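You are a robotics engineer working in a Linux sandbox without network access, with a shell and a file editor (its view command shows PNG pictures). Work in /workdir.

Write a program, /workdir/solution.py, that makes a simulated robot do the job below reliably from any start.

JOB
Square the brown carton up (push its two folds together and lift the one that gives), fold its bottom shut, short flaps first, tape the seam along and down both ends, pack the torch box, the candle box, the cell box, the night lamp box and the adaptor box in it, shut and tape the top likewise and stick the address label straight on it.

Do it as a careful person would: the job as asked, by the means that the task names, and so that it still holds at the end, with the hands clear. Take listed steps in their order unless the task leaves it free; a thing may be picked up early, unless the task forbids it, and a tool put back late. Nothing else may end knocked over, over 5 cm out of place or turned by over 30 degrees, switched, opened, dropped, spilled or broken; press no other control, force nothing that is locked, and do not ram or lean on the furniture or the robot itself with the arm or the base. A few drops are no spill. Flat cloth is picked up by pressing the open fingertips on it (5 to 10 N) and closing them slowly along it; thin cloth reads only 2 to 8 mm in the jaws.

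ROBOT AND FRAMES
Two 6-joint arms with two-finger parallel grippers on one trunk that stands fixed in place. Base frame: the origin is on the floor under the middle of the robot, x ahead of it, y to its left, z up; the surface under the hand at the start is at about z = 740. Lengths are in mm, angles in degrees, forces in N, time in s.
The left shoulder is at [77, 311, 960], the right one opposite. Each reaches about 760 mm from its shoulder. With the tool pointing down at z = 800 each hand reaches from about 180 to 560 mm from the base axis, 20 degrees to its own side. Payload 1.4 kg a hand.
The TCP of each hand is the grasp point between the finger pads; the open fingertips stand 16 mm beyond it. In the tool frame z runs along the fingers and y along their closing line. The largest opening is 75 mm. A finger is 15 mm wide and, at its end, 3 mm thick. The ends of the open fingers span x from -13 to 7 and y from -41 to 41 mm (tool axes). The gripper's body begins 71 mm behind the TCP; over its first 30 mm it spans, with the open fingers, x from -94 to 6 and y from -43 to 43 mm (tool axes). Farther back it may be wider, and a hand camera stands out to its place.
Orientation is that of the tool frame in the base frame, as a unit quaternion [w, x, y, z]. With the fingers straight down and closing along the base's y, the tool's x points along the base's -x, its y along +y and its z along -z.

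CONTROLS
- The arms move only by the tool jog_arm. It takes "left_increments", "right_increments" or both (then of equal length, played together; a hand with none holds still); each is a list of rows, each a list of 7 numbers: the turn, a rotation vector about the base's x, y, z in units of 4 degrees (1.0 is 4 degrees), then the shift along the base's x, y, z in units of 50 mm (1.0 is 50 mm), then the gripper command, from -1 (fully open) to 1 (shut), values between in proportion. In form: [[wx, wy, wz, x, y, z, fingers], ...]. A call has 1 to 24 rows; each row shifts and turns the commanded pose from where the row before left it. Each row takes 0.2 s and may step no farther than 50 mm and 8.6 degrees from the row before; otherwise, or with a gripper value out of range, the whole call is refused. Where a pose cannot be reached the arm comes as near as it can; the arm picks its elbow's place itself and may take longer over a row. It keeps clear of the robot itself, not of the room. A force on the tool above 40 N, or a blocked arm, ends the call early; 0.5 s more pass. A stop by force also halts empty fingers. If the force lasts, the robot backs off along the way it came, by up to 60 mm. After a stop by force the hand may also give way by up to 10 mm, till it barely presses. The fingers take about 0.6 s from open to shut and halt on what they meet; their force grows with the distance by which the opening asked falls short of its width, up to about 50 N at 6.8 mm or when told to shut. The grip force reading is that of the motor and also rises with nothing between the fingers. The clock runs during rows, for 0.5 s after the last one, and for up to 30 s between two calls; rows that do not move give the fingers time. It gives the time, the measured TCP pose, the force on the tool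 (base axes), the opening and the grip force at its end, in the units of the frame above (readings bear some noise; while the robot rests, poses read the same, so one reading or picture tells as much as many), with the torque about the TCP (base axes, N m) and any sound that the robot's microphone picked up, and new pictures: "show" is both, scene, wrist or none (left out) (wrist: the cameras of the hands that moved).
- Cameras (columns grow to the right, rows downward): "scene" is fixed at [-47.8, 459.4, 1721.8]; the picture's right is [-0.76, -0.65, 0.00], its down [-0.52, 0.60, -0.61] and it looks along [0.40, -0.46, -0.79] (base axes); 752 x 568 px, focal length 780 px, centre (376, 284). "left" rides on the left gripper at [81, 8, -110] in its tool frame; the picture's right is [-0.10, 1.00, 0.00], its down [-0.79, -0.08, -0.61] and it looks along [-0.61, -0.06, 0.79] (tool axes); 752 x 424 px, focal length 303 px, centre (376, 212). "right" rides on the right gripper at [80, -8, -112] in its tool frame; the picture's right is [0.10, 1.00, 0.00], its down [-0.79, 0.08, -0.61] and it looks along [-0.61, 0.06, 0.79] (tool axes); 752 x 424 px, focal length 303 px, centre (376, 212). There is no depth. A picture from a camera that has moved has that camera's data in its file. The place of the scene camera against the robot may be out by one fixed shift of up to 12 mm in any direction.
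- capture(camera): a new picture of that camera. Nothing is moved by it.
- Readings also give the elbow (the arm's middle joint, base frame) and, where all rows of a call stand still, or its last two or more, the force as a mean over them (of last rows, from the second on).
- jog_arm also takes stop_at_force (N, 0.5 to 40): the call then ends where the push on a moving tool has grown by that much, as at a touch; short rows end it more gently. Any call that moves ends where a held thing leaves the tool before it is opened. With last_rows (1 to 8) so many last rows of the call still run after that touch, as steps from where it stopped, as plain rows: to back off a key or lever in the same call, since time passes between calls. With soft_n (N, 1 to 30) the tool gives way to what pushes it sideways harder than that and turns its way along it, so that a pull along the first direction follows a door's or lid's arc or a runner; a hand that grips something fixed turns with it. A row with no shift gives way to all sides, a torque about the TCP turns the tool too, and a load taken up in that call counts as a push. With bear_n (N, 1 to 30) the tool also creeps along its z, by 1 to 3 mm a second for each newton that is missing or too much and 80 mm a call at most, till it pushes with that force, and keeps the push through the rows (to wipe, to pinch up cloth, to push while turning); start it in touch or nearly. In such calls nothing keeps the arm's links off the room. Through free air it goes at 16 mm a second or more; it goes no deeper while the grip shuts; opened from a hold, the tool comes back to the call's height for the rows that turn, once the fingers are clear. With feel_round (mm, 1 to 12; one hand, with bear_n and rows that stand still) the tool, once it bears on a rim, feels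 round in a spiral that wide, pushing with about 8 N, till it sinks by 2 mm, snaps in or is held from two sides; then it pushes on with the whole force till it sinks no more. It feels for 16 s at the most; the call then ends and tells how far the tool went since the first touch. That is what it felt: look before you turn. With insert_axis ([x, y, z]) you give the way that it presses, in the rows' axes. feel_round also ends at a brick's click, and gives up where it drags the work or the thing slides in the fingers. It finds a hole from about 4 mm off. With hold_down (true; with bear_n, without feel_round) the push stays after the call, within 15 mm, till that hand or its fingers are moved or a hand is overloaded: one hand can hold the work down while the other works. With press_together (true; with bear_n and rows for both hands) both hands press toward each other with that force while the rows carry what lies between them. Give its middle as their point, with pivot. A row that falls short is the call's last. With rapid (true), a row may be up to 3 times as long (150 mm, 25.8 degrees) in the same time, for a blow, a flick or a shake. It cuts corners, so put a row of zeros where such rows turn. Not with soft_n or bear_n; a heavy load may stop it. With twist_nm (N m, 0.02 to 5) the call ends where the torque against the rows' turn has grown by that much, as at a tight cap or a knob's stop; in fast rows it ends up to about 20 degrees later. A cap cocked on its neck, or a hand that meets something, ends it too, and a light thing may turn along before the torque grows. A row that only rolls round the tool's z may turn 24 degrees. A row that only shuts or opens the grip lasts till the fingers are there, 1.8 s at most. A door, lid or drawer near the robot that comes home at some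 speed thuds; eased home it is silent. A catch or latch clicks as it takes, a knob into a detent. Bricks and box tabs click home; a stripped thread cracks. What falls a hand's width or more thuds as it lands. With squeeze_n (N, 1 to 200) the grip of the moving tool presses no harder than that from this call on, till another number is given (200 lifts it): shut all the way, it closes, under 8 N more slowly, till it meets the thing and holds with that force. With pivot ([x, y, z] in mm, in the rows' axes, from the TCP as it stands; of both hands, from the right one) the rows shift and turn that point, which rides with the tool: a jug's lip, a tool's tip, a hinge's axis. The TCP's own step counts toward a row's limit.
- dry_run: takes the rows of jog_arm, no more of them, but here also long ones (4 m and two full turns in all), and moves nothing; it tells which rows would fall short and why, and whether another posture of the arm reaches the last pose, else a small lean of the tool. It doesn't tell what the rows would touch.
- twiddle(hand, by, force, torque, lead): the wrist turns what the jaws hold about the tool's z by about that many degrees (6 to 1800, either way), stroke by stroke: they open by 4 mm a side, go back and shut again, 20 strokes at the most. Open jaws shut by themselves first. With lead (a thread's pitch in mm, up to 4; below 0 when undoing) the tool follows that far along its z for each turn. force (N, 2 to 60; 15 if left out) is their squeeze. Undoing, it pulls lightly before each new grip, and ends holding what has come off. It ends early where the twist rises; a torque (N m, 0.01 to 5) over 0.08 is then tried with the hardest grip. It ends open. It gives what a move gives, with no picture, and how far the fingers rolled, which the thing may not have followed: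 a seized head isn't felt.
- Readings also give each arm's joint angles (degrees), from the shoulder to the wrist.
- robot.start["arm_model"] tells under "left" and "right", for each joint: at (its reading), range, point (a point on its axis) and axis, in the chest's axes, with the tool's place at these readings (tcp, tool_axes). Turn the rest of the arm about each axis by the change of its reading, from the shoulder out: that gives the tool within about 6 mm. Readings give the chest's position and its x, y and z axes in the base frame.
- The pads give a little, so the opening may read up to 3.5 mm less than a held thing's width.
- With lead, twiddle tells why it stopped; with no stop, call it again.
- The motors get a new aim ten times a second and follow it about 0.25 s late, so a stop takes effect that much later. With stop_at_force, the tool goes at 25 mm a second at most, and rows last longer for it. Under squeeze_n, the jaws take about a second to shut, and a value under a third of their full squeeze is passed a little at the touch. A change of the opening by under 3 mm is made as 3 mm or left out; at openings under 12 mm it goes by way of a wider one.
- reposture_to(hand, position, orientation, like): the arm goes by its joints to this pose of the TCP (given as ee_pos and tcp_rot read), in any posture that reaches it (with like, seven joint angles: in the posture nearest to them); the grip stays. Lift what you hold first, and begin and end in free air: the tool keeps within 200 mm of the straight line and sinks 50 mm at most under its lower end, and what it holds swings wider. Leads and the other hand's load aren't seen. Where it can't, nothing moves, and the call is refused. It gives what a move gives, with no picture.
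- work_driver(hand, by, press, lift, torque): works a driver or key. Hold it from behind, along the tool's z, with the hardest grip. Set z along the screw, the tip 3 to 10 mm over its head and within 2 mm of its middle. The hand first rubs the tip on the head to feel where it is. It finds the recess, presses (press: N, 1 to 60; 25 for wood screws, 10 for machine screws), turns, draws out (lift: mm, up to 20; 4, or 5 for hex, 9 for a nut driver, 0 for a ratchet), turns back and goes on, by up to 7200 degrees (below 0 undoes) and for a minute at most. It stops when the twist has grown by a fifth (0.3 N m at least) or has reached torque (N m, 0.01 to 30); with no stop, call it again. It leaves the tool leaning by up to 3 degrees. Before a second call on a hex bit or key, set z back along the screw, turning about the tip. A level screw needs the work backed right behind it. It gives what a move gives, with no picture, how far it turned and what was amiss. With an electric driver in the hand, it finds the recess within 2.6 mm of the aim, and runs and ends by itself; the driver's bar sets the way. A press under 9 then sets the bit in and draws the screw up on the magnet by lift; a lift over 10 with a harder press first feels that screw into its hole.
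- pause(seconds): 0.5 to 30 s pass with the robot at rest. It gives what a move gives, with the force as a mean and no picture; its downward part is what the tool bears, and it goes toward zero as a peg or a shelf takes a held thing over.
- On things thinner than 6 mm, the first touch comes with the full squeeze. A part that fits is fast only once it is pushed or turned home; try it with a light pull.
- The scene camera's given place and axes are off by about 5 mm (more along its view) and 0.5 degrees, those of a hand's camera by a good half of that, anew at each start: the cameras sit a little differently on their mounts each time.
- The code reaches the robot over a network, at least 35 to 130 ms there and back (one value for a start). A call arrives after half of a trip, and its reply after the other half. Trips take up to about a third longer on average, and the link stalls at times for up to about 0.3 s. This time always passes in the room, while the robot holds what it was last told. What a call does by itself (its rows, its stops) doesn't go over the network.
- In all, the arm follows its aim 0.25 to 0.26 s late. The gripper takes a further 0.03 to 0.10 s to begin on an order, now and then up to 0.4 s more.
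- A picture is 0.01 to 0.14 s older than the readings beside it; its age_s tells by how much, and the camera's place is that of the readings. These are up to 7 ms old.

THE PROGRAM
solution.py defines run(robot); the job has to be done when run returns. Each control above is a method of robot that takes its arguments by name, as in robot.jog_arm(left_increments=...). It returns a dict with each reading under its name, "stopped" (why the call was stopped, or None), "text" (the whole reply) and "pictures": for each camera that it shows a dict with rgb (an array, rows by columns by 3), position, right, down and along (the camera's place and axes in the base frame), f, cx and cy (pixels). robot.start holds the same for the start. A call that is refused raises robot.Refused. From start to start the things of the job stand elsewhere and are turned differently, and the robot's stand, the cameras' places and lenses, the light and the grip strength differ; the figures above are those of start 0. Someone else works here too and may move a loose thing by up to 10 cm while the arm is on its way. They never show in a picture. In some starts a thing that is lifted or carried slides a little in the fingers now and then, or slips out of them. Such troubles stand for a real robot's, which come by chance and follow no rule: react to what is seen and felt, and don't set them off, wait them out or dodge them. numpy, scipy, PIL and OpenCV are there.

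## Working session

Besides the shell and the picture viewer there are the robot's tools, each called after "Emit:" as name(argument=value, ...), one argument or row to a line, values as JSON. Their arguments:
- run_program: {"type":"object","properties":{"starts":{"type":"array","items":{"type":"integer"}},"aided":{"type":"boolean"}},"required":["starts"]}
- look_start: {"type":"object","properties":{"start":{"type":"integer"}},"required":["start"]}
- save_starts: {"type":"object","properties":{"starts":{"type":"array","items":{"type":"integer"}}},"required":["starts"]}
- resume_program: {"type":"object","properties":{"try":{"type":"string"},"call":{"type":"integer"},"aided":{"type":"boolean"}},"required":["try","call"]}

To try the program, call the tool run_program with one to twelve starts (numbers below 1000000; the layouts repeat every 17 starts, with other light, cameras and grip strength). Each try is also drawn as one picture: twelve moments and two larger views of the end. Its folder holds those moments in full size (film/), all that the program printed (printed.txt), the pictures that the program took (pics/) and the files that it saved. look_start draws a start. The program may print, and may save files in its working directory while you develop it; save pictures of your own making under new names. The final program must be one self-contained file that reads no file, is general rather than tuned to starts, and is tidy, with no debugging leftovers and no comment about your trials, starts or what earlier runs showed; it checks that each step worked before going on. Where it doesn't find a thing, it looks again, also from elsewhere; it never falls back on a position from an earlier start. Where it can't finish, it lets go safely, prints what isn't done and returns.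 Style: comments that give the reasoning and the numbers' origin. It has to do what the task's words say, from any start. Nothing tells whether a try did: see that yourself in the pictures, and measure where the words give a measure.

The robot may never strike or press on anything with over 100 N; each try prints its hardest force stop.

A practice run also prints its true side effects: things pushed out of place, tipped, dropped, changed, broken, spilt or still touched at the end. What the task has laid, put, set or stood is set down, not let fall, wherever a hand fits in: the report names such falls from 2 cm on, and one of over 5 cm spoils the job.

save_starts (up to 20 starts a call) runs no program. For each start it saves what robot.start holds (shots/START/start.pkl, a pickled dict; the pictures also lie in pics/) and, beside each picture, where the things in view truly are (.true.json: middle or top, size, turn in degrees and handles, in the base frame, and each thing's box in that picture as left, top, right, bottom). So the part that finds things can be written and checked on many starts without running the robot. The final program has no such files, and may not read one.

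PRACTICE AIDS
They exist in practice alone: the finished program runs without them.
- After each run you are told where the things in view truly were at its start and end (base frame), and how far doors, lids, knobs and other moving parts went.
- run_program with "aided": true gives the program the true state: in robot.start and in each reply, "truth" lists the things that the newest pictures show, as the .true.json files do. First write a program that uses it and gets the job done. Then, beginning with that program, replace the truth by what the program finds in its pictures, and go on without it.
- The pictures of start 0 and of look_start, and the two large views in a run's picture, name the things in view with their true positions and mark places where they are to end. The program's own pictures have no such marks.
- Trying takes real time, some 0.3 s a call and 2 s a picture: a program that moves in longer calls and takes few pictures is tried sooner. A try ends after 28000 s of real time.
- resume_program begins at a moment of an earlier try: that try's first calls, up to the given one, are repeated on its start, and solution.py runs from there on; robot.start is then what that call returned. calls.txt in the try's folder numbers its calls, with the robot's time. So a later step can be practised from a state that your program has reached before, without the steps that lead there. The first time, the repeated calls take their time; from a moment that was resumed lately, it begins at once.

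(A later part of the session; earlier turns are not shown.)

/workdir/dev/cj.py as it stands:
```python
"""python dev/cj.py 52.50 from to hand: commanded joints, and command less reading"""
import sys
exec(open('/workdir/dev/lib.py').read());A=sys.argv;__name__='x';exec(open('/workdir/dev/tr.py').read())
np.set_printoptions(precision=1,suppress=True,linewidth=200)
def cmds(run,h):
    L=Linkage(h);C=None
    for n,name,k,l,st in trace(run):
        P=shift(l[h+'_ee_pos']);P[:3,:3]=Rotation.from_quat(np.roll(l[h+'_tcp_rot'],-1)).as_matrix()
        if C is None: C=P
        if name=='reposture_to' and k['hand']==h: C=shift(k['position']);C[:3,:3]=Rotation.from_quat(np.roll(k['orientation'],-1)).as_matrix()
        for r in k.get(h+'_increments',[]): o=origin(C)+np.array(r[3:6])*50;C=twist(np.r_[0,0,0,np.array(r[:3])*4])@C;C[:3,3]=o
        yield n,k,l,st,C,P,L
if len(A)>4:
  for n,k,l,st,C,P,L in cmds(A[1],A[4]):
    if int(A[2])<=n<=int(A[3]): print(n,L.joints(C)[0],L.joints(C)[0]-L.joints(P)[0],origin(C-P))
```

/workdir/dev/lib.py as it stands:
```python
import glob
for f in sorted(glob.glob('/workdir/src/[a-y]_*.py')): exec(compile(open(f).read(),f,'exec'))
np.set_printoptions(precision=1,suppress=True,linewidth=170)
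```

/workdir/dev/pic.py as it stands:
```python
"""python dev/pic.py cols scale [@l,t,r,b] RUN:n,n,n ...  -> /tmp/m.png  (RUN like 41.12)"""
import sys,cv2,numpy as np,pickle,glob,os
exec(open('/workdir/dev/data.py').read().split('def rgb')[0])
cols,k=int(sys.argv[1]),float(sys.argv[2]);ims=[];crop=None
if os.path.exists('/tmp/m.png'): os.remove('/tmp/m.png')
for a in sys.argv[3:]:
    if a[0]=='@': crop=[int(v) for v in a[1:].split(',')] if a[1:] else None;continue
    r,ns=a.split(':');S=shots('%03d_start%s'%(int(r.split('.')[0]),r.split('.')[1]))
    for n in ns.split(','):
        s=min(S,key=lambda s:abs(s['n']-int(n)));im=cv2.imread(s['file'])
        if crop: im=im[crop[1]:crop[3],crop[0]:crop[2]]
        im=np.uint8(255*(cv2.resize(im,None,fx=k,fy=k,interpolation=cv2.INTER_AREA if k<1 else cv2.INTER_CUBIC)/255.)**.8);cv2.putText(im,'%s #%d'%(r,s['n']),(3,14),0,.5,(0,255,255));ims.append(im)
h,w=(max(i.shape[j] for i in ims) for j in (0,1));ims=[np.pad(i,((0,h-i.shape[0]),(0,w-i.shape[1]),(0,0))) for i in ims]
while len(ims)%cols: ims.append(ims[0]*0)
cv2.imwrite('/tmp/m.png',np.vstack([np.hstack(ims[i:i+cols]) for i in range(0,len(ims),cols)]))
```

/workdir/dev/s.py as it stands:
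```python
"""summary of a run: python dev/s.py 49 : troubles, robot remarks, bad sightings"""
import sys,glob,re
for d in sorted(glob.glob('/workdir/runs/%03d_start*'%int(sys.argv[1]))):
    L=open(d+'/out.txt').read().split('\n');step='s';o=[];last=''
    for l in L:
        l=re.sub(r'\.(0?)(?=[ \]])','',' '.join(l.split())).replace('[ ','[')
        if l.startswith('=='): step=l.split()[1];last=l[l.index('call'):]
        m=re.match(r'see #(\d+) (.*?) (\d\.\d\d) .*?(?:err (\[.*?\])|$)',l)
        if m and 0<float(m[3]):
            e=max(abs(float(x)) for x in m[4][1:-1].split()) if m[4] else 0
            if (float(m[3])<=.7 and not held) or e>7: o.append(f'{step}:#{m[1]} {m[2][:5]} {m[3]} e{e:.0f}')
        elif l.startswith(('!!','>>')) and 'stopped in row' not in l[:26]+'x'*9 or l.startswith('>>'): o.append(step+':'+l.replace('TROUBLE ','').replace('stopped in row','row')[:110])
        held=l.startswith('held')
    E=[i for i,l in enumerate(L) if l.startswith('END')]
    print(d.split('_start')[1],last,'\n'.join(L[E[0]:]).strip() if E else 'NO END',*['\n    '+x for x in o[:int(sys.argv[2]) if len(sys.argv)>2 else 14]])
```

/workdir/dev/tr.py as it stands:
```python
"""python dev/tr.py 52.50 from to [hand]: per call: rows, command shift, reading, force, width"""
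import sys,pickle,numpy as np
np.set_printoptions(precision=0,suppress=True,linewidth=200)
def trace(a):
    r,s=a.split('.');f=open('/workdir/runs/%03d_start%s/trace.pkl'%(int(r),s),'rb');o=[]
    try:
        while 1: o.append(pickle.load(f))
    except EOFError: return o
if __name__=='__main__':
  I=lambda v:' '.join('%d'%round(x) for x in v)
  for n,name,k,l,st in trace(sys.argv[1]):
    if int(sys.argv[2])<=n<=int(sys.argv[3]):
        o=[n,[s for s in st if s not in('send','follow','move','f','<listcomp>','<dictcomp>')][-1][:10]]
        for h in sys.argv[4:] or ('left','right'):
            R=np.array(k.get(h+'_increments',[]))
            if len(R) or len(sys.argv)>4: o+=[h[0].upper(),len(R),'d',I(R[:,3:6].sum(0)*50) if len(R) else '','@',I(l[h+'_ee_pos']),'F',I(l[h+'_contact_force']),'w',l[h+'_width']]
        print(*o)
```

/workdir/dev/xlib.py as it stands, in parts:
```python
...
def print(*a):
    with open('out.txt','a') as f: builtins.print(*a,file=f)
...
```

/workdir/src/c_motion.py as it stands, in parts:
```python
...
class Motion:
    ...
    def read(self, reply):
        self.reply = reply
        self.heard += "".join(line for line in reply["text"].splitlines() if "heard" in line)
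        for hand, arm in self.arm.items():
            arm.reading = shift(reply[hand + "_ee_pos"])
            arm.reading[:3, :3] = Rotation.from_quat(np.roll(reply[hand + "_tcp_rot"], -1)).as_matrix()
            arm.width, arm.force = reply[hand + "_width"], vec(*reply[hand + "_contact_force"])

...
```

```bash
cd /workdir; cat > dev/t.sh <<'E'
#!/bin/bash
# dev/t.sh 53.52 N : last N useful lines (or from,to)
f=$(printf "/workdir/runs/%03d_start%s/out.txt" ${1%.*} ${1#*.})
if [[ $2 == *,* ]]; then sed -n ${2}p $f; else cat $f; fi | grep -v -E "^ *view" | sed -E 's/ rw=[0-9]+//g; s/ [a-z][bt]f=9[012]//g; s/\. / /g; s/  +/ /g; s/(\| )+/| /g' | cut -c1-${W:-165} | if [[ $2 == *,* ]]; then cat; else tail -$2; fi
E
chmod +x dev/t.sh; python dev/s.py 53 | cut -c1-200; dev/t.sh 53.52 32; dev/t.sh 53.55 22
```

```text
52 call 219 t=393 cpu=74 END 1 standing it up: the carton can't be found 
    s:#43 table 0.59 e0 
    0:>> 121 right hand out of reach, approached as far as the arm can: row 19 (row 19: the arm would meet the other 
    0:>> 123 right hand out of reach, approached as far as the arm can: row 13 (row 13: the arm would meet the other 
    0:>> 125 right hand out of reach, approached as far as the arm can: row 15 (row 15: the arm would meet the other 
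    0:!! the arm was stopped on its way 
    0:>> 128 left hand out of reach, approached as far as the arm can: row 1 (row 1: the arm would meet the other ar 
    0:>> 131 left hand out of reach, approached as far as the arm can: row 3 (row 3: the arm would meet the other ar 
    1:#237 carto 0.13 e99 
    1:#242 carto 0.26 e387 
    1:#247 carto 0.53 e233 
    1:#252 carto 0.47 e352 
    1:!! the carton can't be found 
    1:#260 carto 0.26 e332 
    1:#265 carto 0.30 e370
54 call 847 t=1293 cpu=132 END all done 
    3:#263 gun 0.64 e6 
    3:!! hold corrected 
    3:!! no room to hold the carton 
    6:#456 candl 0.70 e1 
    7:#482 cell  0.66 e5 
    11:!! the tape has a gap
55 call 194 t=324 cpu=51 END 1 standing it up: the carton can't be found 
    s:#43 table 0.66 e0 
    1:#211 carto 0.25 e197 
    1:#216 carto 0.28 e518 
    1:#221 carto 0.40 e198 
    1:#226 carto 0.61 e190 
    1:!! the carton can't be found 
    1:#234 carto 0.24 e225 
    1:#239 carto 0.31 e436 
    1:>> 241 the right upper arm leant on something, up to 6 N 
    1:#244 carto 0.29 e381 
    1:>> 246 the left upper arm leant on something, up to 4 N 
    1:#249 carto 0.63 e698 
    1:!! the carton can't be found 
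    1:#257 carto 0.31 e103
57 call 813 t=1270 cpu=153 END all done 
    s:#43 table 0.59 e0 
    0:!! the night lamp box has been moved 
    1:!! the carton has been moved 
    2:!! a flap sprang open again 
    5:#467 torch 0.76 e16 
    5:#467 torch 0.64 e21 
    6:#505 candl 0.59 e22 
    6:#505 candl 0.54 e16
58 call 43 t=62 cpu=13 END 0 squaring the carton: the candle box has been moved 
    0:>> 69 row 8 (left hand): the held thing left the tool; the commanded pose is now the measured one 
    0:#84 candl 0.41 e45 
    0:!! the candle box is not where it was 
    0:#96 candl 0.48 e31 
    0:!! the candle box is not where it was 
    0:#108 candl 0.58 e40 
    0:!! the candle box is not where it was 
    0:#120 candl 0.70 e39 
    0:!! the candle box has been moved
67 call 236 t=375 cpu=44 END 3 taping its bottom: the gun can't be found 
    0:#87 candl 0.58 e13 
    0:!! the candle box is not where it was 
    2:>> 191 row 3 (right hand): the held thing left the tool; the commanded pose is now the measured one 
    3:#267 gun 0.66 e3 
    3:>> 310 row 6 (right hand): the held thing left the tool; the commanded pose is now the measured one 
    3:#324 gun 0.29 e73 
    3:#327 gun 0.30 e77 
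    3:#330 gun 0.34 e77 
    3:#333 gun 0.33 e27 
    3:!! the gun can't be found 
    3:#344 gun 0.27 e65 
    3:#347 gun 0.32 e77 
    3:#350 gun 0.35 e89 
    3:#353 gun 0.31 e30
 #206 [396, 157, 743] yaw -84.0 tilt 1 lw=101
 112 [-1 1 7.] 67.1 [-1 -1 7.] 2.5
 124 [ 1 -1 6.] 70.7 [-1 -2 4.] 2.0
 135 [-1 -3 1.] 73.6 [-4 -6 5.] 2.0
 #212 [396, 157, 742] yaw -84.0 tilt 0 lw=101
 see #219 carton 0.95 [396 155 818.] -83.2 c 92.4 [0 0 0 0.] err [-1 1 -0.] | [395, 150, 742] yaw -83.0 tilt 0 lw=92
== 1 standing it up call 219 t=393 cpu=74
 plan stand the carton [421.9 48.3 -34.8] risk 0.64
 why risk10:13 | |
 plan carry the carton [-20.9 59.6 0.5 41.3 22 ] risk 0.14
 by right 1
 see #224 carton 0.93 [396 153 816.] -83.1 c 93.3 [-0 0 -0 3.] err [ 1 -4 -3.] | [395, 150, 742] yaw -83.0 tilt 0 lw=92
 see #237 carton 0.13 [314 9 865.] -166.0 c 90.8 [-0 -2 8 13.] err [ 89 -89 -99.] | [203, 172, 964] yaw -145.0 tilt 103 bbf=-4 btf=-4 ftf=29 lw=91
 see #242 carton 0.26 [586 307 860.] -127.8 c 95.2 [-0 7 3 0.] err [ 218 387 -215.] | [336, -152, 1070] yaw -121.0 tilt 21 btf=-4 ftf=13 lw=82
 see #247 carton 0.53 [ 591 -237 818.] 2.5 c 85.7 [-8 9 5 -8.] err [ 233 -200 5.] | [350, -39, 889] yaw -137.0 tilt 34 ftf=13 lw=82
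 see #252 carton 0.47 [ 382 -516 818.] 85.8 c 84.9 [ 4 1 0 -3.] err [ 123 -352 -65.] | [258, -159, 959] yaw -114.0 tilt 40 ftf=13 lw=82
!! TROUBLE the carton can't be found
 #253 [258, -159, 959] yaw -114.0 tilt 40 ftf=13 lw=82
 see #260 carton 0.26 [540 8 867.] -90.8 c 95.0 [-5 11 7 -3.] err [ 207 -172 -332.] | [254, 174, 1199] yaw -137.0 tilt 147 bbf=-2 ftf=13 lw=76
 see #265 carton 0.30 [595 328 866.] -70.4 c 80.2 [ 8 12 -2 -12.] err [ 370 209 -279.] | [146, 105, 1143] yaw -148.0 tilt 146 bbf=12 ftf=13 lw=74 rtf=4
 see #270 carton 0.25 [ 429 -222 867.] -82.2 c 86.0 [ 1 10 -6 4.] err [ 138 -445 -271.] | [212, 218, 1137] yaw -147.0 tilt 127 bbf=-11 ftf=13 lw=115 rtf=4
 see #275 carton 0.64 [1077 932 838.] 86.9 c 106.7 [-19 0 -7 -3.] err [ 777 775 -389.] | [231, 126, 1249] yaw -144.0 tilt 156 bbf=-6 ftf=10 ltf=-7 lw=24 rtf=4
!! TROUBLE the carton can't be found
 #276 [231, 126, 1249] yaw -144.0 tilt 156 bbf=-6 ftf=10 ltf=-7 lw=24 rtf=4
 see #283 carton 0.32 [311 54 867.] -134.9 c 86.2 [-2 4 -0 7.] err [-69 -9 -60.] | [327, 120, 927] yaw -165.0 tilt 118 bbf=2 ftf=9 ltf=-5 lw=55
 see #288 carton 0.26 [564 299 866.] -36.3 c 98.6 [ 3 21 -15 24.] err [ 371 45 -205.] | [155, 185, 1071] yaw -145.0 tilt 127 fbf=2 ftf=9 ltf=-4 lw=49
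 see #293 carton 0.59 [784 501 817.] -121.0 c 104.4 [-9 -5 -1 4.] err [ 394 668 -229.] | [399, -153, 1121] yaw -118.0 tilt 20 ftf=10 ltf=-2 lw=67
 see #298 carton 0.49 [793 276 866.] 47.0 c 78.4 [ 2 20 -3 22.] err [389 283 -60.] | [357, 54, 926] yaw 167.0 tilt 94 bbf=-19 ftf=10 ltf=-2 lw=66 rtf=2
!! TROUBLE the carton can't be found
 #299 [358, 53, 926] yaw 167.0 tilt 94 bbf=-19 ftf=10 ltf=-2 lw=66 rtf=2
 #302 [415, -157, 964] yaw -152.0 tilt 73 bbf=-19 ftf=10 ltf=-2 lw=74
END 1 standing it up: the carton can't be found
 see #211 carton 0.25 [544 195 867.] -40.6 c 83.3 [ 1 -2 -1 1.] err [ 90 197 -104.] | [404, -51, 973] yaw -123.0 tilt 27 lw=77
 see #216 carton 0.28 [491 314 820.] -29.3 c 100.0 [ 2 3 -2 4.] err [185 518 -91.] | [323, -207, 986] yaw -134.0 tilt 29 lw=77
 see #221 carton 0.40 [ 548 -256 852.] 125.4 c 95.0 [ 3 -0 -4 4.] err [ 198 -120 -116.] | [352, -56, 961] yaw -119.0 tilt 39 lw=77
 see #226 carton 0.61 [ 405 -467 858.] 169.8 c 90.0 [ 0 1 -0 1.] err [ 69 -190 -175.] | [301, -209, 1033] yaw -117.0 tilt 25 lw=77
!! TROUBLE the carton can't be found
 #227 [298, -208, 1028] yaw -117.0 tilt 27 lw=77
 see #234 carton 0.24 [554 250 865.] -55.0 c 82.9 [ 13 -19 0 5.] err [143 225 -34.] | [350, -8, 900] yaw -140.0 tilt 41 lw=80
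 see #239 carton 0.31 [591 189 863.] 46.9 c 88.0 [ 0 11 0 7.] err [436 427 9.] | [219, -285, 856] yaw -118.0 tilt 53 fbf=5 lw=94
 >> 241 the right upper arm leant on something, up to 6 N
 see #244 carton 0.29 [ 572 -155 818.] -56.5 c 96.0 [ 0 -2 -1 5.] err [ 350 -381 -263.] | [224, 236, 1157] yaw -132.0 tilt 117 bbf=-51 fbf=6 lw=73
 >> 246 the left upper arm leant on something, up to 4 N
 see #249 carton 0.63 [ 75 803 818.] -98.7 c 93.0 [ 0 0 0 -5.] err [ 38 698 -101.] | [41, 104, 996] yaw -123.0 tilt 85 bbf=-44 ftf=2 lw=49
!! TROUBLE the carton can't be found
 #250 [41, 104, 996] yaw -123.0 tilt 85 bbf=-44 ftf=2 lw=49
 see #257 carton 0.31 [567 -12 866.] -146.7 c 104.9 [ 2 7 9 -1.] err [ 92 103 -79.] | [425, -60, 945] yaw -120.0 tilt 20 bbf=-29 lw=81
 see #262 carton 0.41 [371 -49 854.] -0.2 c 90.4 [ 0 -1 6 3.] err [ 9 121 -62.] | [369, -243, 917] yaw -93.0 tilt 40 bbf=-29 lw=78
 see #267 carton 0.38 [760 449 819.] -177.1 c 87.6 [ 1 -3 -0 4.] err [ 265 491 -241.] | [498, -38, 1136] yaw -106.0 tilt 38 bbf=-26 lw=78
 see #272 carton 0.48 [311 783 821.] -92.8 c 87.2 [ 1 -1 1 16.] err [136 685 4.] | [182, 102, 894] yaw -121.0 tilt 51 bbf=-74 lw=66
!! TROUBLE the carton can't be found
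 #273 [182, 102, 894] yaw -121.0 tilt 51 bbf=-74 lw=66
 #276 [347, -236, 888] yaw -150.0 tilt 53 bbf=-39 lw=80
END 1 standing it up: the carton can't be found
```

```bash
cd /workdir && python dev/tr.py 53.52 225 240 | cut -c1-160; python dev/tr.py 53.55 199 214; dev/t.sh 53.55 30 | head -8; python dev/cj.py 53.52 227 234 right
```

```text
225 settle R 3 d 18 44 -3 @ 275 127 909 F -2 -2 2 w 45.5
226 settle R 1 d -1 0 -3 @ 276 128 906 F 0 -1 0 w 45.5
227 fingers R 3 d 0 0 0 @ 281 135 930 F 0 0 1 w 2.9
228 carry_cart R 16 d 170 19 149 @ 444 146 1048 F -5 -4 -3 w 2.6
229 carry_cart R 4 d 23 3 -57 @ 471 151 999 F -4 -3 -2 w 2.6
230 carry_cart R 1 d -1 -1 -6 @ 471 152 997 F 4 4 5 w 2.6
231 fingers R 3 d 0 0 0 @ 471 152 997 F 1 1 1 w 35.6
232 carry_cart R 4 d 5 -44 26 @ 474 107 1008 F 2 0 0 w 35.6
233 travel L 5 d -38 -41 -89 @ 289 305 1006 F 2 1 2 w 0.0
234 travel R 14 d -215 -80 41 @ 301 21 1074 F 3 -5 2 w 2.6
238 travel L 15 d 1 -110 151 @ 287 196 1153 F 0 -1 -2 w 0.0
239 travel R 17 d -7 -176 223 @ 250 -149 1273 F 0 0 0 w 2.6
200 settle R 4 d 24 42 -6 @ 316 118 926 F -1 -2 2 w 44.5
201 fingers R 3 d 0 0 0 @ 319 122 948 F 0 0 2 w 2.8
202 carry_cart R 15 d 178 4 133 @ 492 120 1046 F -1 -1 -3 w 2.5
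203 carry_cart R 4 d 23 0 -52 @ 520 126 1040 F -7 -6 0 w 2.5
204 carry_cart R 6 d -7 -3 -42 @ 518 126 1006 F -6 -5 2 w 2.5
205 fingers R 3 d 0 0 0 @ 516 124 986 F 5 1 7 w 35.5
206 carry_cart R 5 d 3 -45 38 @ 515 76 990 F 8 4 1 w 35.5
207 travel L 9 d 26 -65 -4 @ 344 273 1089 F 0 1 1 w 0.0
208 travel R 18 d -211 -79 177 @ 303 -4 1177 F 2 0 1 w 2.6
212 travel L 9 d 3 -56 170 @ 349 216 1256 F 0 2 -4 w 0.0
213 travel R 7 d -42 -202 26 @ 260 -205 1200 F -1 2 0 w 2.6
 135 [-1 -3 6.] 72.2 [-2 -3 2.] 2.0
 #187 [453, 134, 742] yaw -89.0 tilt 0 lw=135
 see #194 carton 0.97 [445 122 818.] -89.3 c 92.0 [0 0 0 0.] err [ 1 -1 -0.] | [450, 124, 742] yaw -89.0 tilt 0 lw=92
== 1 standing it up call 194 t=324 cpu=51
 plan stand the carton [432.4 4.6 -37.9] risk 0.33
 plan carry the carton [-17.1 59.7 0.4 33.7 22 ] risk 0.15
 by right 1
 see #199 carton 0.96 [444 125 820.] -89.2 c 92.3 [-0 1 2 0.] err [-0 2 2.] | [450, 124, 742] yaw -89.0 tilt 0 lw=92
227 [ 67.4  29.3 142.9 -72.6  87.7 -71.2] [0.1 0.5 0.9 4.  0.1 3.6] [ -4.5  -6.9 -28.2]
228 [ 40.   41.7  48.8  40.3  45.7 -43.8] [-0.3  0.9 -1.8  0.8 -1.   0.1] [1.5 0.8 2.4]
229 [ 37.4  57.5  31.4  49.1  39.8 -40.9] [-0.1  0.2  0.6  0.5 -0.3  0.4] [-2.3 -1.7 -5.8]
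230 [ 37.3  55.   37.7  44.9  39.8 -41. ] [ 0.  -1.2  3.8 -1.1  0.4  0.2] [-3.1 -3.4 -9.7]
231 [ 37.3  55.   37.7  44.9  39.8 -41. ] [ 0.  -1.4  4.2 -1.5  0.4  0.3] [-3.2 -3.3 -9.8]
232 [ 33.2  50.   40.1  51.9  37.2 -46.6] [-0.2 -0.8  0.4  0.5 -0.4 -0.3] [-1.5 -2.7  5.6]
233 [ 33.2  50.   40.1  51.9  37.2 -46.6] [-0.2 -0.8  0.4  0.4 -0.4 -0.3] [-1.5 -2.6  5.4]
234 [49.3  8.5 82.7 62.  76.  30.4] [ 2.   1.2  1.9  4.9 -7.1  3.1] [-43.4   4.1 -19.6]
```

```bash
cd /workdir && python dev/cj.py 53.55 202 206 right; cat dev/cj.py; cat > /tmp/a.py <<'E'
exec(open('/workdir/dev/tr.py').read().split('if __name__')[0])
for n,name,k,l,st in trace('53.55'):
    if 202<=n<=206: print(n,l['right_joint angles'],l['right_moment'],l['right_elbow'],len(k['right_increments']),l['time'])
E
python /tmp/a.py; grep -n -A2 "^def above" src/*.py
```

```text
202 [ 35.8  41.9  49.5  34.5  49.  -40.5] [-0.3  0.8 -2.6  0.4 -1.2  0.5] [3.1 2.2 9.7]
203 [ 33.1  58.   29.8  44.8  42.9 -37.3] [ 0.   4.5 -3.7  5.6  1.1  0.2] [ -2.   -3.8 -36.7]
204 [ 33.6  59.9  32.7  46.1  44.4 -38. ] [ 0.4  2.6  1.1  3.5  2.6 -0.1] [ -6.7  -6.4 -45.1]
205 [ 33.6  59.9  32.7  46.1  44.4 -38. ] [ 0.1  1.8  0.2  2.2  0.6 -0.4] [ -4.8  -3.9 -25.6]
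206 [ 29.2  53.3  36.2  51.9  41.3 -42.8] [-0.2 -0.9 -0.1  0.2 -0.3 -0.1] [-0.1 -1.7  9.2]
"""python dev/cj.py 52.50 from to hand: commanded joints, and command less reading"""
import sys
exec(open('/workdir/dev/lib.py').read());A=sys.argv;__name__='x';exec(open('/workdir/dev/tr.py').read())
np.set_printoptions(precision=1,suppress=True,linewidth=200)
def cmds(run,h):
    L=Linkage(h);C=None
    for n,name,k,l,st in trace(run):
        P=shift(l[h+'_ee_pos']);P[:3,:3]=Rotation.from_quat(np.roll(l[h+'_tcp_rot'],-1)).as_matrix()
        if C is None: C=P
        if name=='reposture_to' and k['hand']==h: C=shift(k['position']);C[:3,:3]=Rotation.from_quat(np.roll(k['orientation'],-1)).as_matrix()
        for r in k.get(h+'_increments',[]): o=origin(C)+np.array(r[3:6])*50;C=twist(np.r_[0,0,0,np.array(r[:3])*4])@C;C[:3,3]=o
        yield n,k,l,st,C,P,L
if len(A)>4:
  for n,k,l,st,C,P,L in cmds(A[1],A[4]):
    if int(A[2])<=n<=int(A[3]): print(n,L.joints(C)[0],L.joints(C)[0]-L.joints(P)[0],origin(C-P))
src/f_vision.py:7:def above(value, level, width):
src/f_vision.py-8-    return 0.5 + 0.5 * np.tanh((value - level) / width)
src/f_vision.py-9-Traceback (most recent call last):
  File "/tmp/a.py", line 3, in <module>
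    if 202<=n<=206: print(n,l['right_joint angles'],l['right_moment'],l['right_elbow'],len(k['right_increments']),l['time'])
                                                                                                                  ~^^^^^^^^
KeyError: 'time'
```

```bash
cd /workdir && dev/t.sh 53.58 42 | grep -v why; python dev/tr.py 53.58 64 72 left; dev/t.sh 53.67 68,200 | grep -v -E "why|^ [0-9(]" | sed -n 1,200p | grep -A32 "== 3"; python dev/tr.py 53.67 304 314 right; python dev/pic.py 2 0.9 53.58:83,84 53.67:323,324
```

```text
 plan reach the candle box [ -2.2 40.2 2.4 2.9 659.5 43.7 -24.9] risk 0.89
 by left 0
 see #65 candle box 0.91 [372 44 755.] -25.1 err [-2 0 0.] 0.2 tilt 0
 width 46.6
 >> 69 stopped in row 8 (left hand): the held thing left the tool; the commanded pose is now the measured one
!! TROUBLE stopped in row 8 (left hand): the held thing left the tool; the commanded pose is now the measured one
 #72 [459, -157, 742] yaw -89.0 tilt 0 lw=2
 see #80 carton 0.94 [ 460 -233 746.] -89.2 c 2.3 [0 0 0 0.] err [-0 -2 -0.] | [459, -157, 742] yaw -89.0 tilt 0 lw=2
 plan stand the carton [426.5 -17.2 -36.3] risk 0.37
 plan reach the candle box [-10 38.4 -8.5 0.5 660.8 45.7 -21.9] risk 0.99
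 by left 0
 see #84 candle box 0.41 [397 -18 755.] -10.3 err [-45 1 -4.] 9.0 tilt 6
!! TROUBLE the candle box is not where it was
 #85 [459, -157, 742] yaw -89.0 tilt 0 lw=2
 see #92 carton 0.89 [ 460 -234 746.] -89.3 c 2.3 [0 0 0 0.] err [-1 -3 -0.] | [459, -157, 742] yaw -89.0 tilt 0 lw=2
 plan stand the carton [425.7 -19.6 -36.4] risk 0.37
 plan reach the candle box [ -6.8 41.8 -7.5 1 645.9 49.3 -49.4] risk 0.96
 by left 0
 see #96 candle box 0.48 [410 -18 755.] -19.0 err [-31 1 -4.] 0.3 tilt 6
!! TROUBLE the candle box is not where it was
 #97 [459, -157, 742] yaw -89.0 tilt 0 lw=2
 see #104 carton 0.89 [ 460 -233 746.] -89.2 c 2.1 [0 0 0 0.] err [-1 -2 -0.] | [459, -157, 742] yaw -89.0 tilt 0 lw=2
 plan stand the carton [425.8 -18.3 -36.6] risk 0.37
 plan reach the candle box [ -8.6 39.3 -8.6 2.4 660.9 46 -22.2] risk 0.98
 by left 0
 see #108 candle box 0.58 [402 -2 755.] -19.3 err [-40 17 -4.] -0.0 tilt 6
!! TROUBLE the candle box is not where it was
 #109 [459, -157, 742] yaw -89.0 tilt 0 lw=2
 see #116 carton 0.92 [ 461 -233 746.] -89.1 c 1.9 [0 0 0 0.] err [ 0 -2 -0.] | [459, -157, 742] yaw -89.0 tilt 0 lw=2
 plan stand the carton [425.7 -17.5 -36.6] risk 0.37
 plan reach the candle box [ -9.9 40.9 -8.3 5.9 645.2 47.5 -51.1] risk 0.96
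 by left 0
 see #120 candle box 0.70 [403 -8 755.] -20.1 err [-39 11 -4.] -0.9 tilt 6
!! TROUBLE the candle box has been moved
 #121 [459, -157, 742] yaw -89.0 tilt 0 lw=2
 #124 [459, -157, 742] yaw -89.0 tilt 0 lw=2
END 0 squaring the carton: the candle box has been moved
66 settle L 3 d 20 -10 -41 @ 361 51 757 F -1 0 2 w 68.1
67 fingers L 7 d 0 0 0 @ 363 49 758 F -1 0 1 w 46.6
68 pick_box L 4 d -17 7 46 @ 346 58 796 F 1 -1 -2 w 46.5
69 travel L 14 d 285 -1 -7 @ 522 -22 875 F 2 -1 1 w 23.3
70 anchor L 0 d  @ 521 -22 875 F 0 0 0 w 11.3
71 anchor L 0 d  @ 521 -22 875 F 0 0 0 w 0.0
== 3 taping its bottom call 236 t=375 cpu=44
 see #239 gun 0.98 [ 456 -529 769.] 2.1 err [-1 -6 -0.] 0.4 tilt 0
 see #242 gun 0.97 [ 455 -524 769.] 1.9 err [-1 -1 -0.] 0.2 tilt 0
 plan lay the gun down [ 431.4 -367.5 -96.5] risk 0.01
 see #255 gun 0.90 [ 430 -370 769.] -96.5 err [-2 -6 0.] -0.2 tilt 0
 see #263 carton 0.98 [471 -11 867.] -40.3 c 89.4 [89 53 93 51.] err [3 2 1.] | [405, -70, 866] yaw -40.0 tilt 90 bbf=53 btf=2 fbf=53 lw=90
 held gun [-0.9 0.3 3.2] [-0.2 2.2 -0.5] 7.4
 see #267 gun 0.64 [ 601 -112 1217.] -75.2 err [2 1 4.] -11.9 tilt 88
 see #267 gun 0.66 [ 599 -116 1216.] -54.8 err [ 1 -0 3.] 8.5 tilt 88
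 plan hold the carton [-70 0 0 -2.8 28.4 0 ] risk 0.01
 see #272 carton 0.95 [467 -10 867.] -40.4 c 89.4 [90 52 92 53.] err [-1 2 1.] | [405, -70, 866] yaw -40.0 tilt 90 bbf=53 btf=2 fbf=53 lw=90
 hold [-84 1 -5.1]
 #277 [405, -70, 866] yaw -40.0 tilt 90 btf=2 lw=89
 #286 [405, -70, 866] yaw -40.0 tilt 90 btf=2 lw=89
 truth tilt 90
 plan hold the carton [-20 55 55 0 45 -58.9] risk 0.19
 #296 [405, -70, 866] yaw -40.0 tilt 90 lw=89
 truth tilt 90
 #302 [407, -68, 866] yaw -40.0 tilt 90 btf=3 lw=89
 plan lay the gun down [ 428 -358.2 -93.8] risk 0.01
 >> 310 stopped in row 6 (right hand): the held thing left the tool; the commanded pose is now the measured one
!! TROUBLE stopped in row 6 (right hand): the held thing left the tool; the commanded pose is now the measured one
 #313 [406, -69, 866] yaw -40.0 tilt 90 btf=2 lw=89
 see #321 carton 0.96 [470 -11 866.] -40.0 c 89.3 [90 88 90 87.] err [ 1 0 -1.] | [406, -69, 866] yaw -40.0 tilt 90 btf=2 lw=89
 see #324 gun 0.29 [ 532 -238 769.] -96.5 err [-29 73 -20.] -20.2 tilt 90
 see #327 gun 0.30 [ 492 -240 769.] -79.0 err [-40 77 -20.] -2.7 tilt 90
 see #330 gun 0.34 [ 633 -269 769.] -151.0 err [ -7 77 -20.] 15.3 tilt 90
 see #333 gun 0.33 [ 569 -470 769.] 96.9 err [-26 27 -20.] -6.8 tilt 90
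!! TROUBLE the gun can't be found
 #334 [406, -69, 866] yaw -40.0 tilt 90 btf=2 lw=89
 see #341 carton 0.96 [469 -10 867.] -40.1 c 89.4 [90 88 90 87.] err [1 1 0.] | [406, -69, 866] yaw -40.0 tilt 90 btf=2 lw=89
 see #344 gun 0.27 [ 496 -252 769.] -80.4 err [-39 65 -20.] -4.1 tilt 90
 see #347 gun 0.32 [ 502 -239 769.] -82.0 err [-35 77 -20.] -5.7 tilt 90
304 go R 9 d 35 -39 88 @ 328 106 1130 F 0 0 -7 w 21.8
305 go R 4 d -1 -3 40 @ 328 106 1170 F 0 0 -6 w 21.8
306 go R 3 d 2 2 32 @ 328 105 1210 F -2 -4 -8 w 21.8
307 run R 0 d  @ 329 104 1210 F -2 -1 -6 w 21.8
308 travel R 0 d  @ 329 104 1211 F -1 -2 -6 w 21.8
309 travel R 24 d 173 -440 -344 @ 490 -331 898 F 0 1 -3 w 21.8
310 travel R 6 d -83 -72 -95 @ 430 -406 827 F 1 1 0 w 0.0
311 anchor R 0 d  @ 430 -405 827 F 0 0 0 w 0.0
312 anchor R 0 d  @ 430 -405 827 F 0 2 0 w 0.0
314 fingers R 3 d 0 0 0 @ 430 -405 827 F 0 0 1 w 74.8
```

View /tmp/m.png

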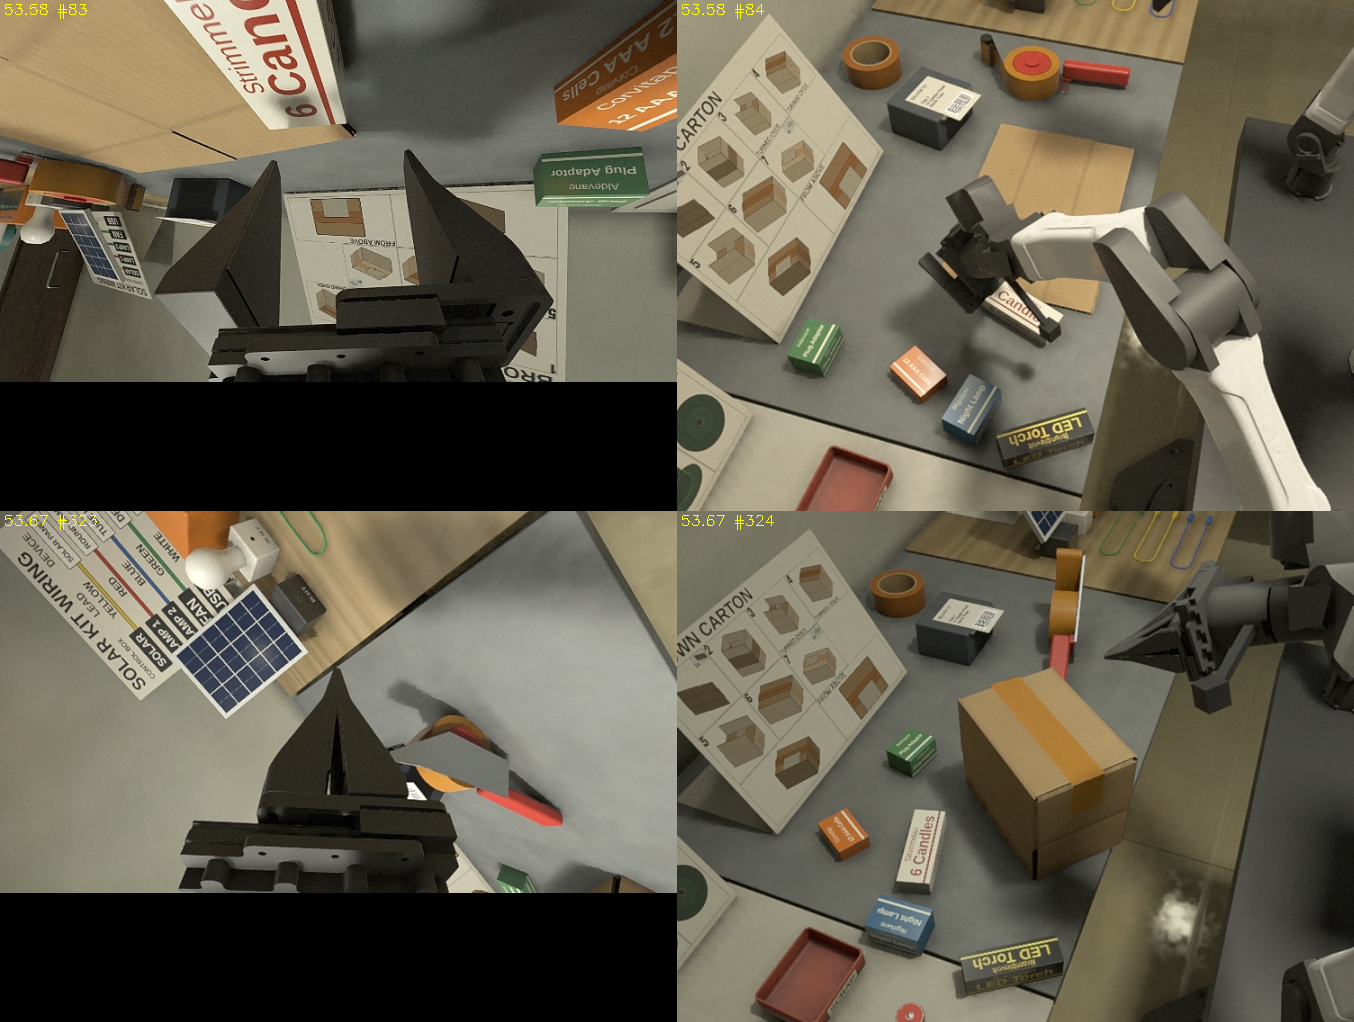

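```bash
cd /workdir; dev/t.sh 53.54 999 | grep -B8 -A3 "no room to hold"; dev/t.sh 53.54 999 | grep -B38 "tape has a gap" | grep -E "snap|121.5|^ \(104"; dev/t.sh 53.57 999 | grep -B22 -A2 "sprang"; dev/t.sh 53.57 999 | grep -E "held .*box|slot|see #(467|505) "; dev/t.sh 53.54 999 | grep -E "held .*box|slot"; dev/t.sh 53.52 999 | grep -B5 -A9 ">> 121"
```

```text
 (104, 18, 75) [104.2 2.5 17.9] 0.3 
 (104, 12.0, 72) [91.9 1.3 8.2] -0.2 rip
 (80, 12.0, 72) [83 -1.5 8.7] -0.3 rip
 (60, 12.0, 72) [60.6 -1.6 8.8] -0.2 rip
 #282 [371, -71, 866] yaw -36.0 tilt 90 btf=2 lw=87
 truth tilt 90
 plan hold the carton [-20 55 32.9 0 45 -15.3] risk 10.74
 why | refusal3:-3 | arm:9 refusal3:-6
!! TROUBLE no room to hold the carton
 #284 [371, -71, 866] yaw -36.0 tilt 90 btf=2 lw=87
 see #302 carton 0.98 [422 -14 864.] -36.9 c 87.4 [90 89 90 96.] err [-1 -0 -2.] | [371, -71, 866] yaw -36.0 tilt 90 btf=2 lw=87
 see #305 gun 0.94 [ 249 -520 769.] 34.3 err [-6 -2 -0.] -0.4 tilt 0
 (121.5, -47, 85) [121 0.4 -52.3] 0.0 rip
 (121.5, -26, 85) [121.3 -1.5 -37.4] -0.6 snap, rip
 (121.5, -5, 85) [121.2 -0.5 -16.4] -0.6 rip
 (104, 18, 75) [111.5 6.8 15.7] 0.7 
 (104, 12.0, 72) [104.4 6.5 10.7] 0.9 
 (20, 12.0, 62) [17.8 7.7 12.3] 0.8 snap
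 (-160.5, 60, 75) [-158.9 2.1 59.8] 0.3 snap
 #253 [375, -88, 866] yaw -39.0 tilt 90 lbf=149 lw=88 rbf=146
 see #260 carton 0.94 [426 -28 863.] -38.2 c 87.3 [91 -0 93 2.] err [ 1 -0 -3.] | [374, -88, 866] yaw -39.0 tilt 90 lbf=93 lw=87 rbf=94
 plan fold the flaps [ 27.8 50 -29.2 -19.8 -0.5 -90.2 -1.5 28 50 23.7 10.3 7.2 20.3 -0 ] risk 0.32
 see #266 carton 0.89 [422 -27 866.] -38.9 c 87.5 [88 -1 93 1.] err [-4 2 -0.] | [374, -88, 866] yaw -39.0 tilt 90 lbf=93 lw=87 rbf=94
 4 l [-4 4 -3.] 2.8 r [-3 -2 -1.] 3.0
 12 l [ 4 4 -4.] 4.0 r [ 3 -0 -3.] 3.9
 25 l [11 3 -6.] 7.2 r [ 8 -1 -5.] 6.2
 42 l [ 7 3 -6.] 9.3 r [ 1 -2 -6.] 6.5
 #273 [373, -88, 866] yaw -38.0 tilt 90 bbf=33 fbf=43 lw=87 rbf=89
 #274 [373, -88, 866] yaw -38.0 tilt 90 bbf=33 fbf=43 lw=87 rbf=89
 60 l [-4 3 -6.] 8.0
 #276 [373, -88, 866] yaw -38.0 tilt 90 bbf=67 fbf=43 lw=87 rbf=89
 74 l [-12 4 0.] 4.5
 86 l [-0 2 2.] 4.4
 #279 [377, -84, 866] yaw -38.0 tilt 90 btf=4 fbf=40 lw=87
 60 r [ 3 -1 6.] 6.9
 #283 [383, -75, 866] yaw -38.0 tilt 90 btf=12 fbf=48 ftf=-9 lw=87
 74 r [ 8 2 13.] 9.4
 86 r [17 1 10.] 10.0
 89.0 r [20 1 10.] 10.0
 #287 [391, -67, 866] yaw -37.0 tilt 91 btf=13 fbf=59 ftf=-5 lw=88
 see #294 carton 0.90 [442 -4 866.] -37.6 c 89.0 [88 66 92 35.] err [-0 0 -1.] | [394, -66, 866] yaw -38.0 tilt 90 bbf=53 btf=2 fbf=34 lw=89 rbf=88
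!! TROUBLE a flap sprang open again
 #295 [394, -66, 866] yaw -38.0 tilt 90 bbf=53 btf=2 fbf=34 lw=89 rbf=88
 see #303 carton 0.86 [443 -5 867.] -37.2 c 88.6 [88 67 93 33.] err [ 1 -1 1.] | [394, -66, 866] yaw -38.0 tilt 90 bbf=53 btf=2 fbf=34 lw=89 rbf=88
 held torch box [1.6 0.1 6.7] [ 0.2 -6.3 0.2] 12.3
 see #467 torch box 0.76 [475 -19 942.] -29.8 err [11 -9 16.] -0.6 tilt 8
 see #467 torch box 0.64 [474 -19 947.] -29.7 err [10 -8 21.] -0.5 tilt 8
 slot ('tor', array([ 41., -36., -26.]), 0)
 held candle box [ 0 -0.4 -5.4] [-0.1 -4.2 0.1] 11.6
 see #505 candle box 0.59 [477 -25 956.] -30.2 err [ 6 -8 22.] -0.9 tilt 8
 see #505 candle box 0.54 [478 -26 950.] -30.2 err [ 7 -8 16.] -0.9 tilt 8
 slot ('can', array([ 37., 32., -30.]), 0)
 held cell box [ 2.6 -0.3 0.2] [0.1 0.8 0.3] 3.2
 slot ('cel', array([-8., 32., -5.]), 3)
 held night lamp box [ 0.6 -0.6 2.3] [-0.4 3.8 -0.1] 4.6
 slot ('nig', array([ 56., -31., 13.]), 0)
 held adaptor box [ 0.3 -0 5.3] [ 0 11.8 0.5] 12.5
 slot ('ada', array([70., 35., 7.]), 3)
 held torch box [-1 -0.4 2.2] [-0.4 2.1 -0.2] 3.7
 slot ('tor', array([ 36., -35., -25.]), 3)
 held candle box [-0.5 0.2 -2.6] [ 0.1 -0.5 0.7] 3.1
 slot ('can', array([ 39., 33., -30.]), 0)
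 held cell box [ 5.5 -0.2 3.3] [ 0.1 0.1 -0 ] 6.5
 slot ('cel', array([-6., 30., -5.]), 3)
 held night lamp box [ 0.6 -0.1 0.8] [-0.1 -0.6 -0.1] 1.5
 slot ('nig', array([ 57., -31., 14.]), 0)
 held adaptor box [-0.6 -0.1 3.6] [-0.1 7.3 -0.2] 8.1
 slot ('ada', array([70., 34., 8.]), 3)
 why risk150:-146 | |
 by left 0
 see #112 candle box 0.92 [367 340 755.] 39.2 err [-3 2 0.] 0.2 tilt 0
 width 46.5
 plan square up [ 17 5.4 6.3 28.7 -41.2] risk 0.27
 >> 121 right hand out of reach, approached as far as the arm can: row 19 (row 19: the arm would meet the other arm; short by 28.0 mm and 3.0 degrees)
 >> 123 right hand out of reach, approached as far as the arm can: row 13 (row 13: the arm would meet the other arm; short by 38.0 mm and 5.0 degrees)
 >> 125 right hand out of reach, approached as far as the arm can: row 15 (row 15: the arm would meet the other arm; short by 16.0 mm and 2.0 degrees)
!! TROUBLE the arm was stopped on its way
 #127 [390, 139, 742] yaw -85.0 tilt 0 lw=2
 >> 128 left hand out of reach, approached as far as the arm can: row 1 (row 1: the arm would meet the other arm; short by 7.0 mm and 0.0 degrees)
 >> 131 left hand out of reach, approached as far as the arm can: row 3 (row 3: the arm would meet the other arm; short by 28.0 mm and 3.0 degrees)
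 see #139 carton 0.90 [396 66 745.] -85.4 c 1.3 [0 0 0 0.] err [-2 1 -0.] | [390, 139, 742] yaw -85.0 tilt 0 lw=2
 plan square up [ 17.5 2.6 -7.1 31.3 -41.3 6.9 6.2 0.3] risk 0.31
 plan stand the carton [423.5 48.4 -35.3] risk 0.64
```

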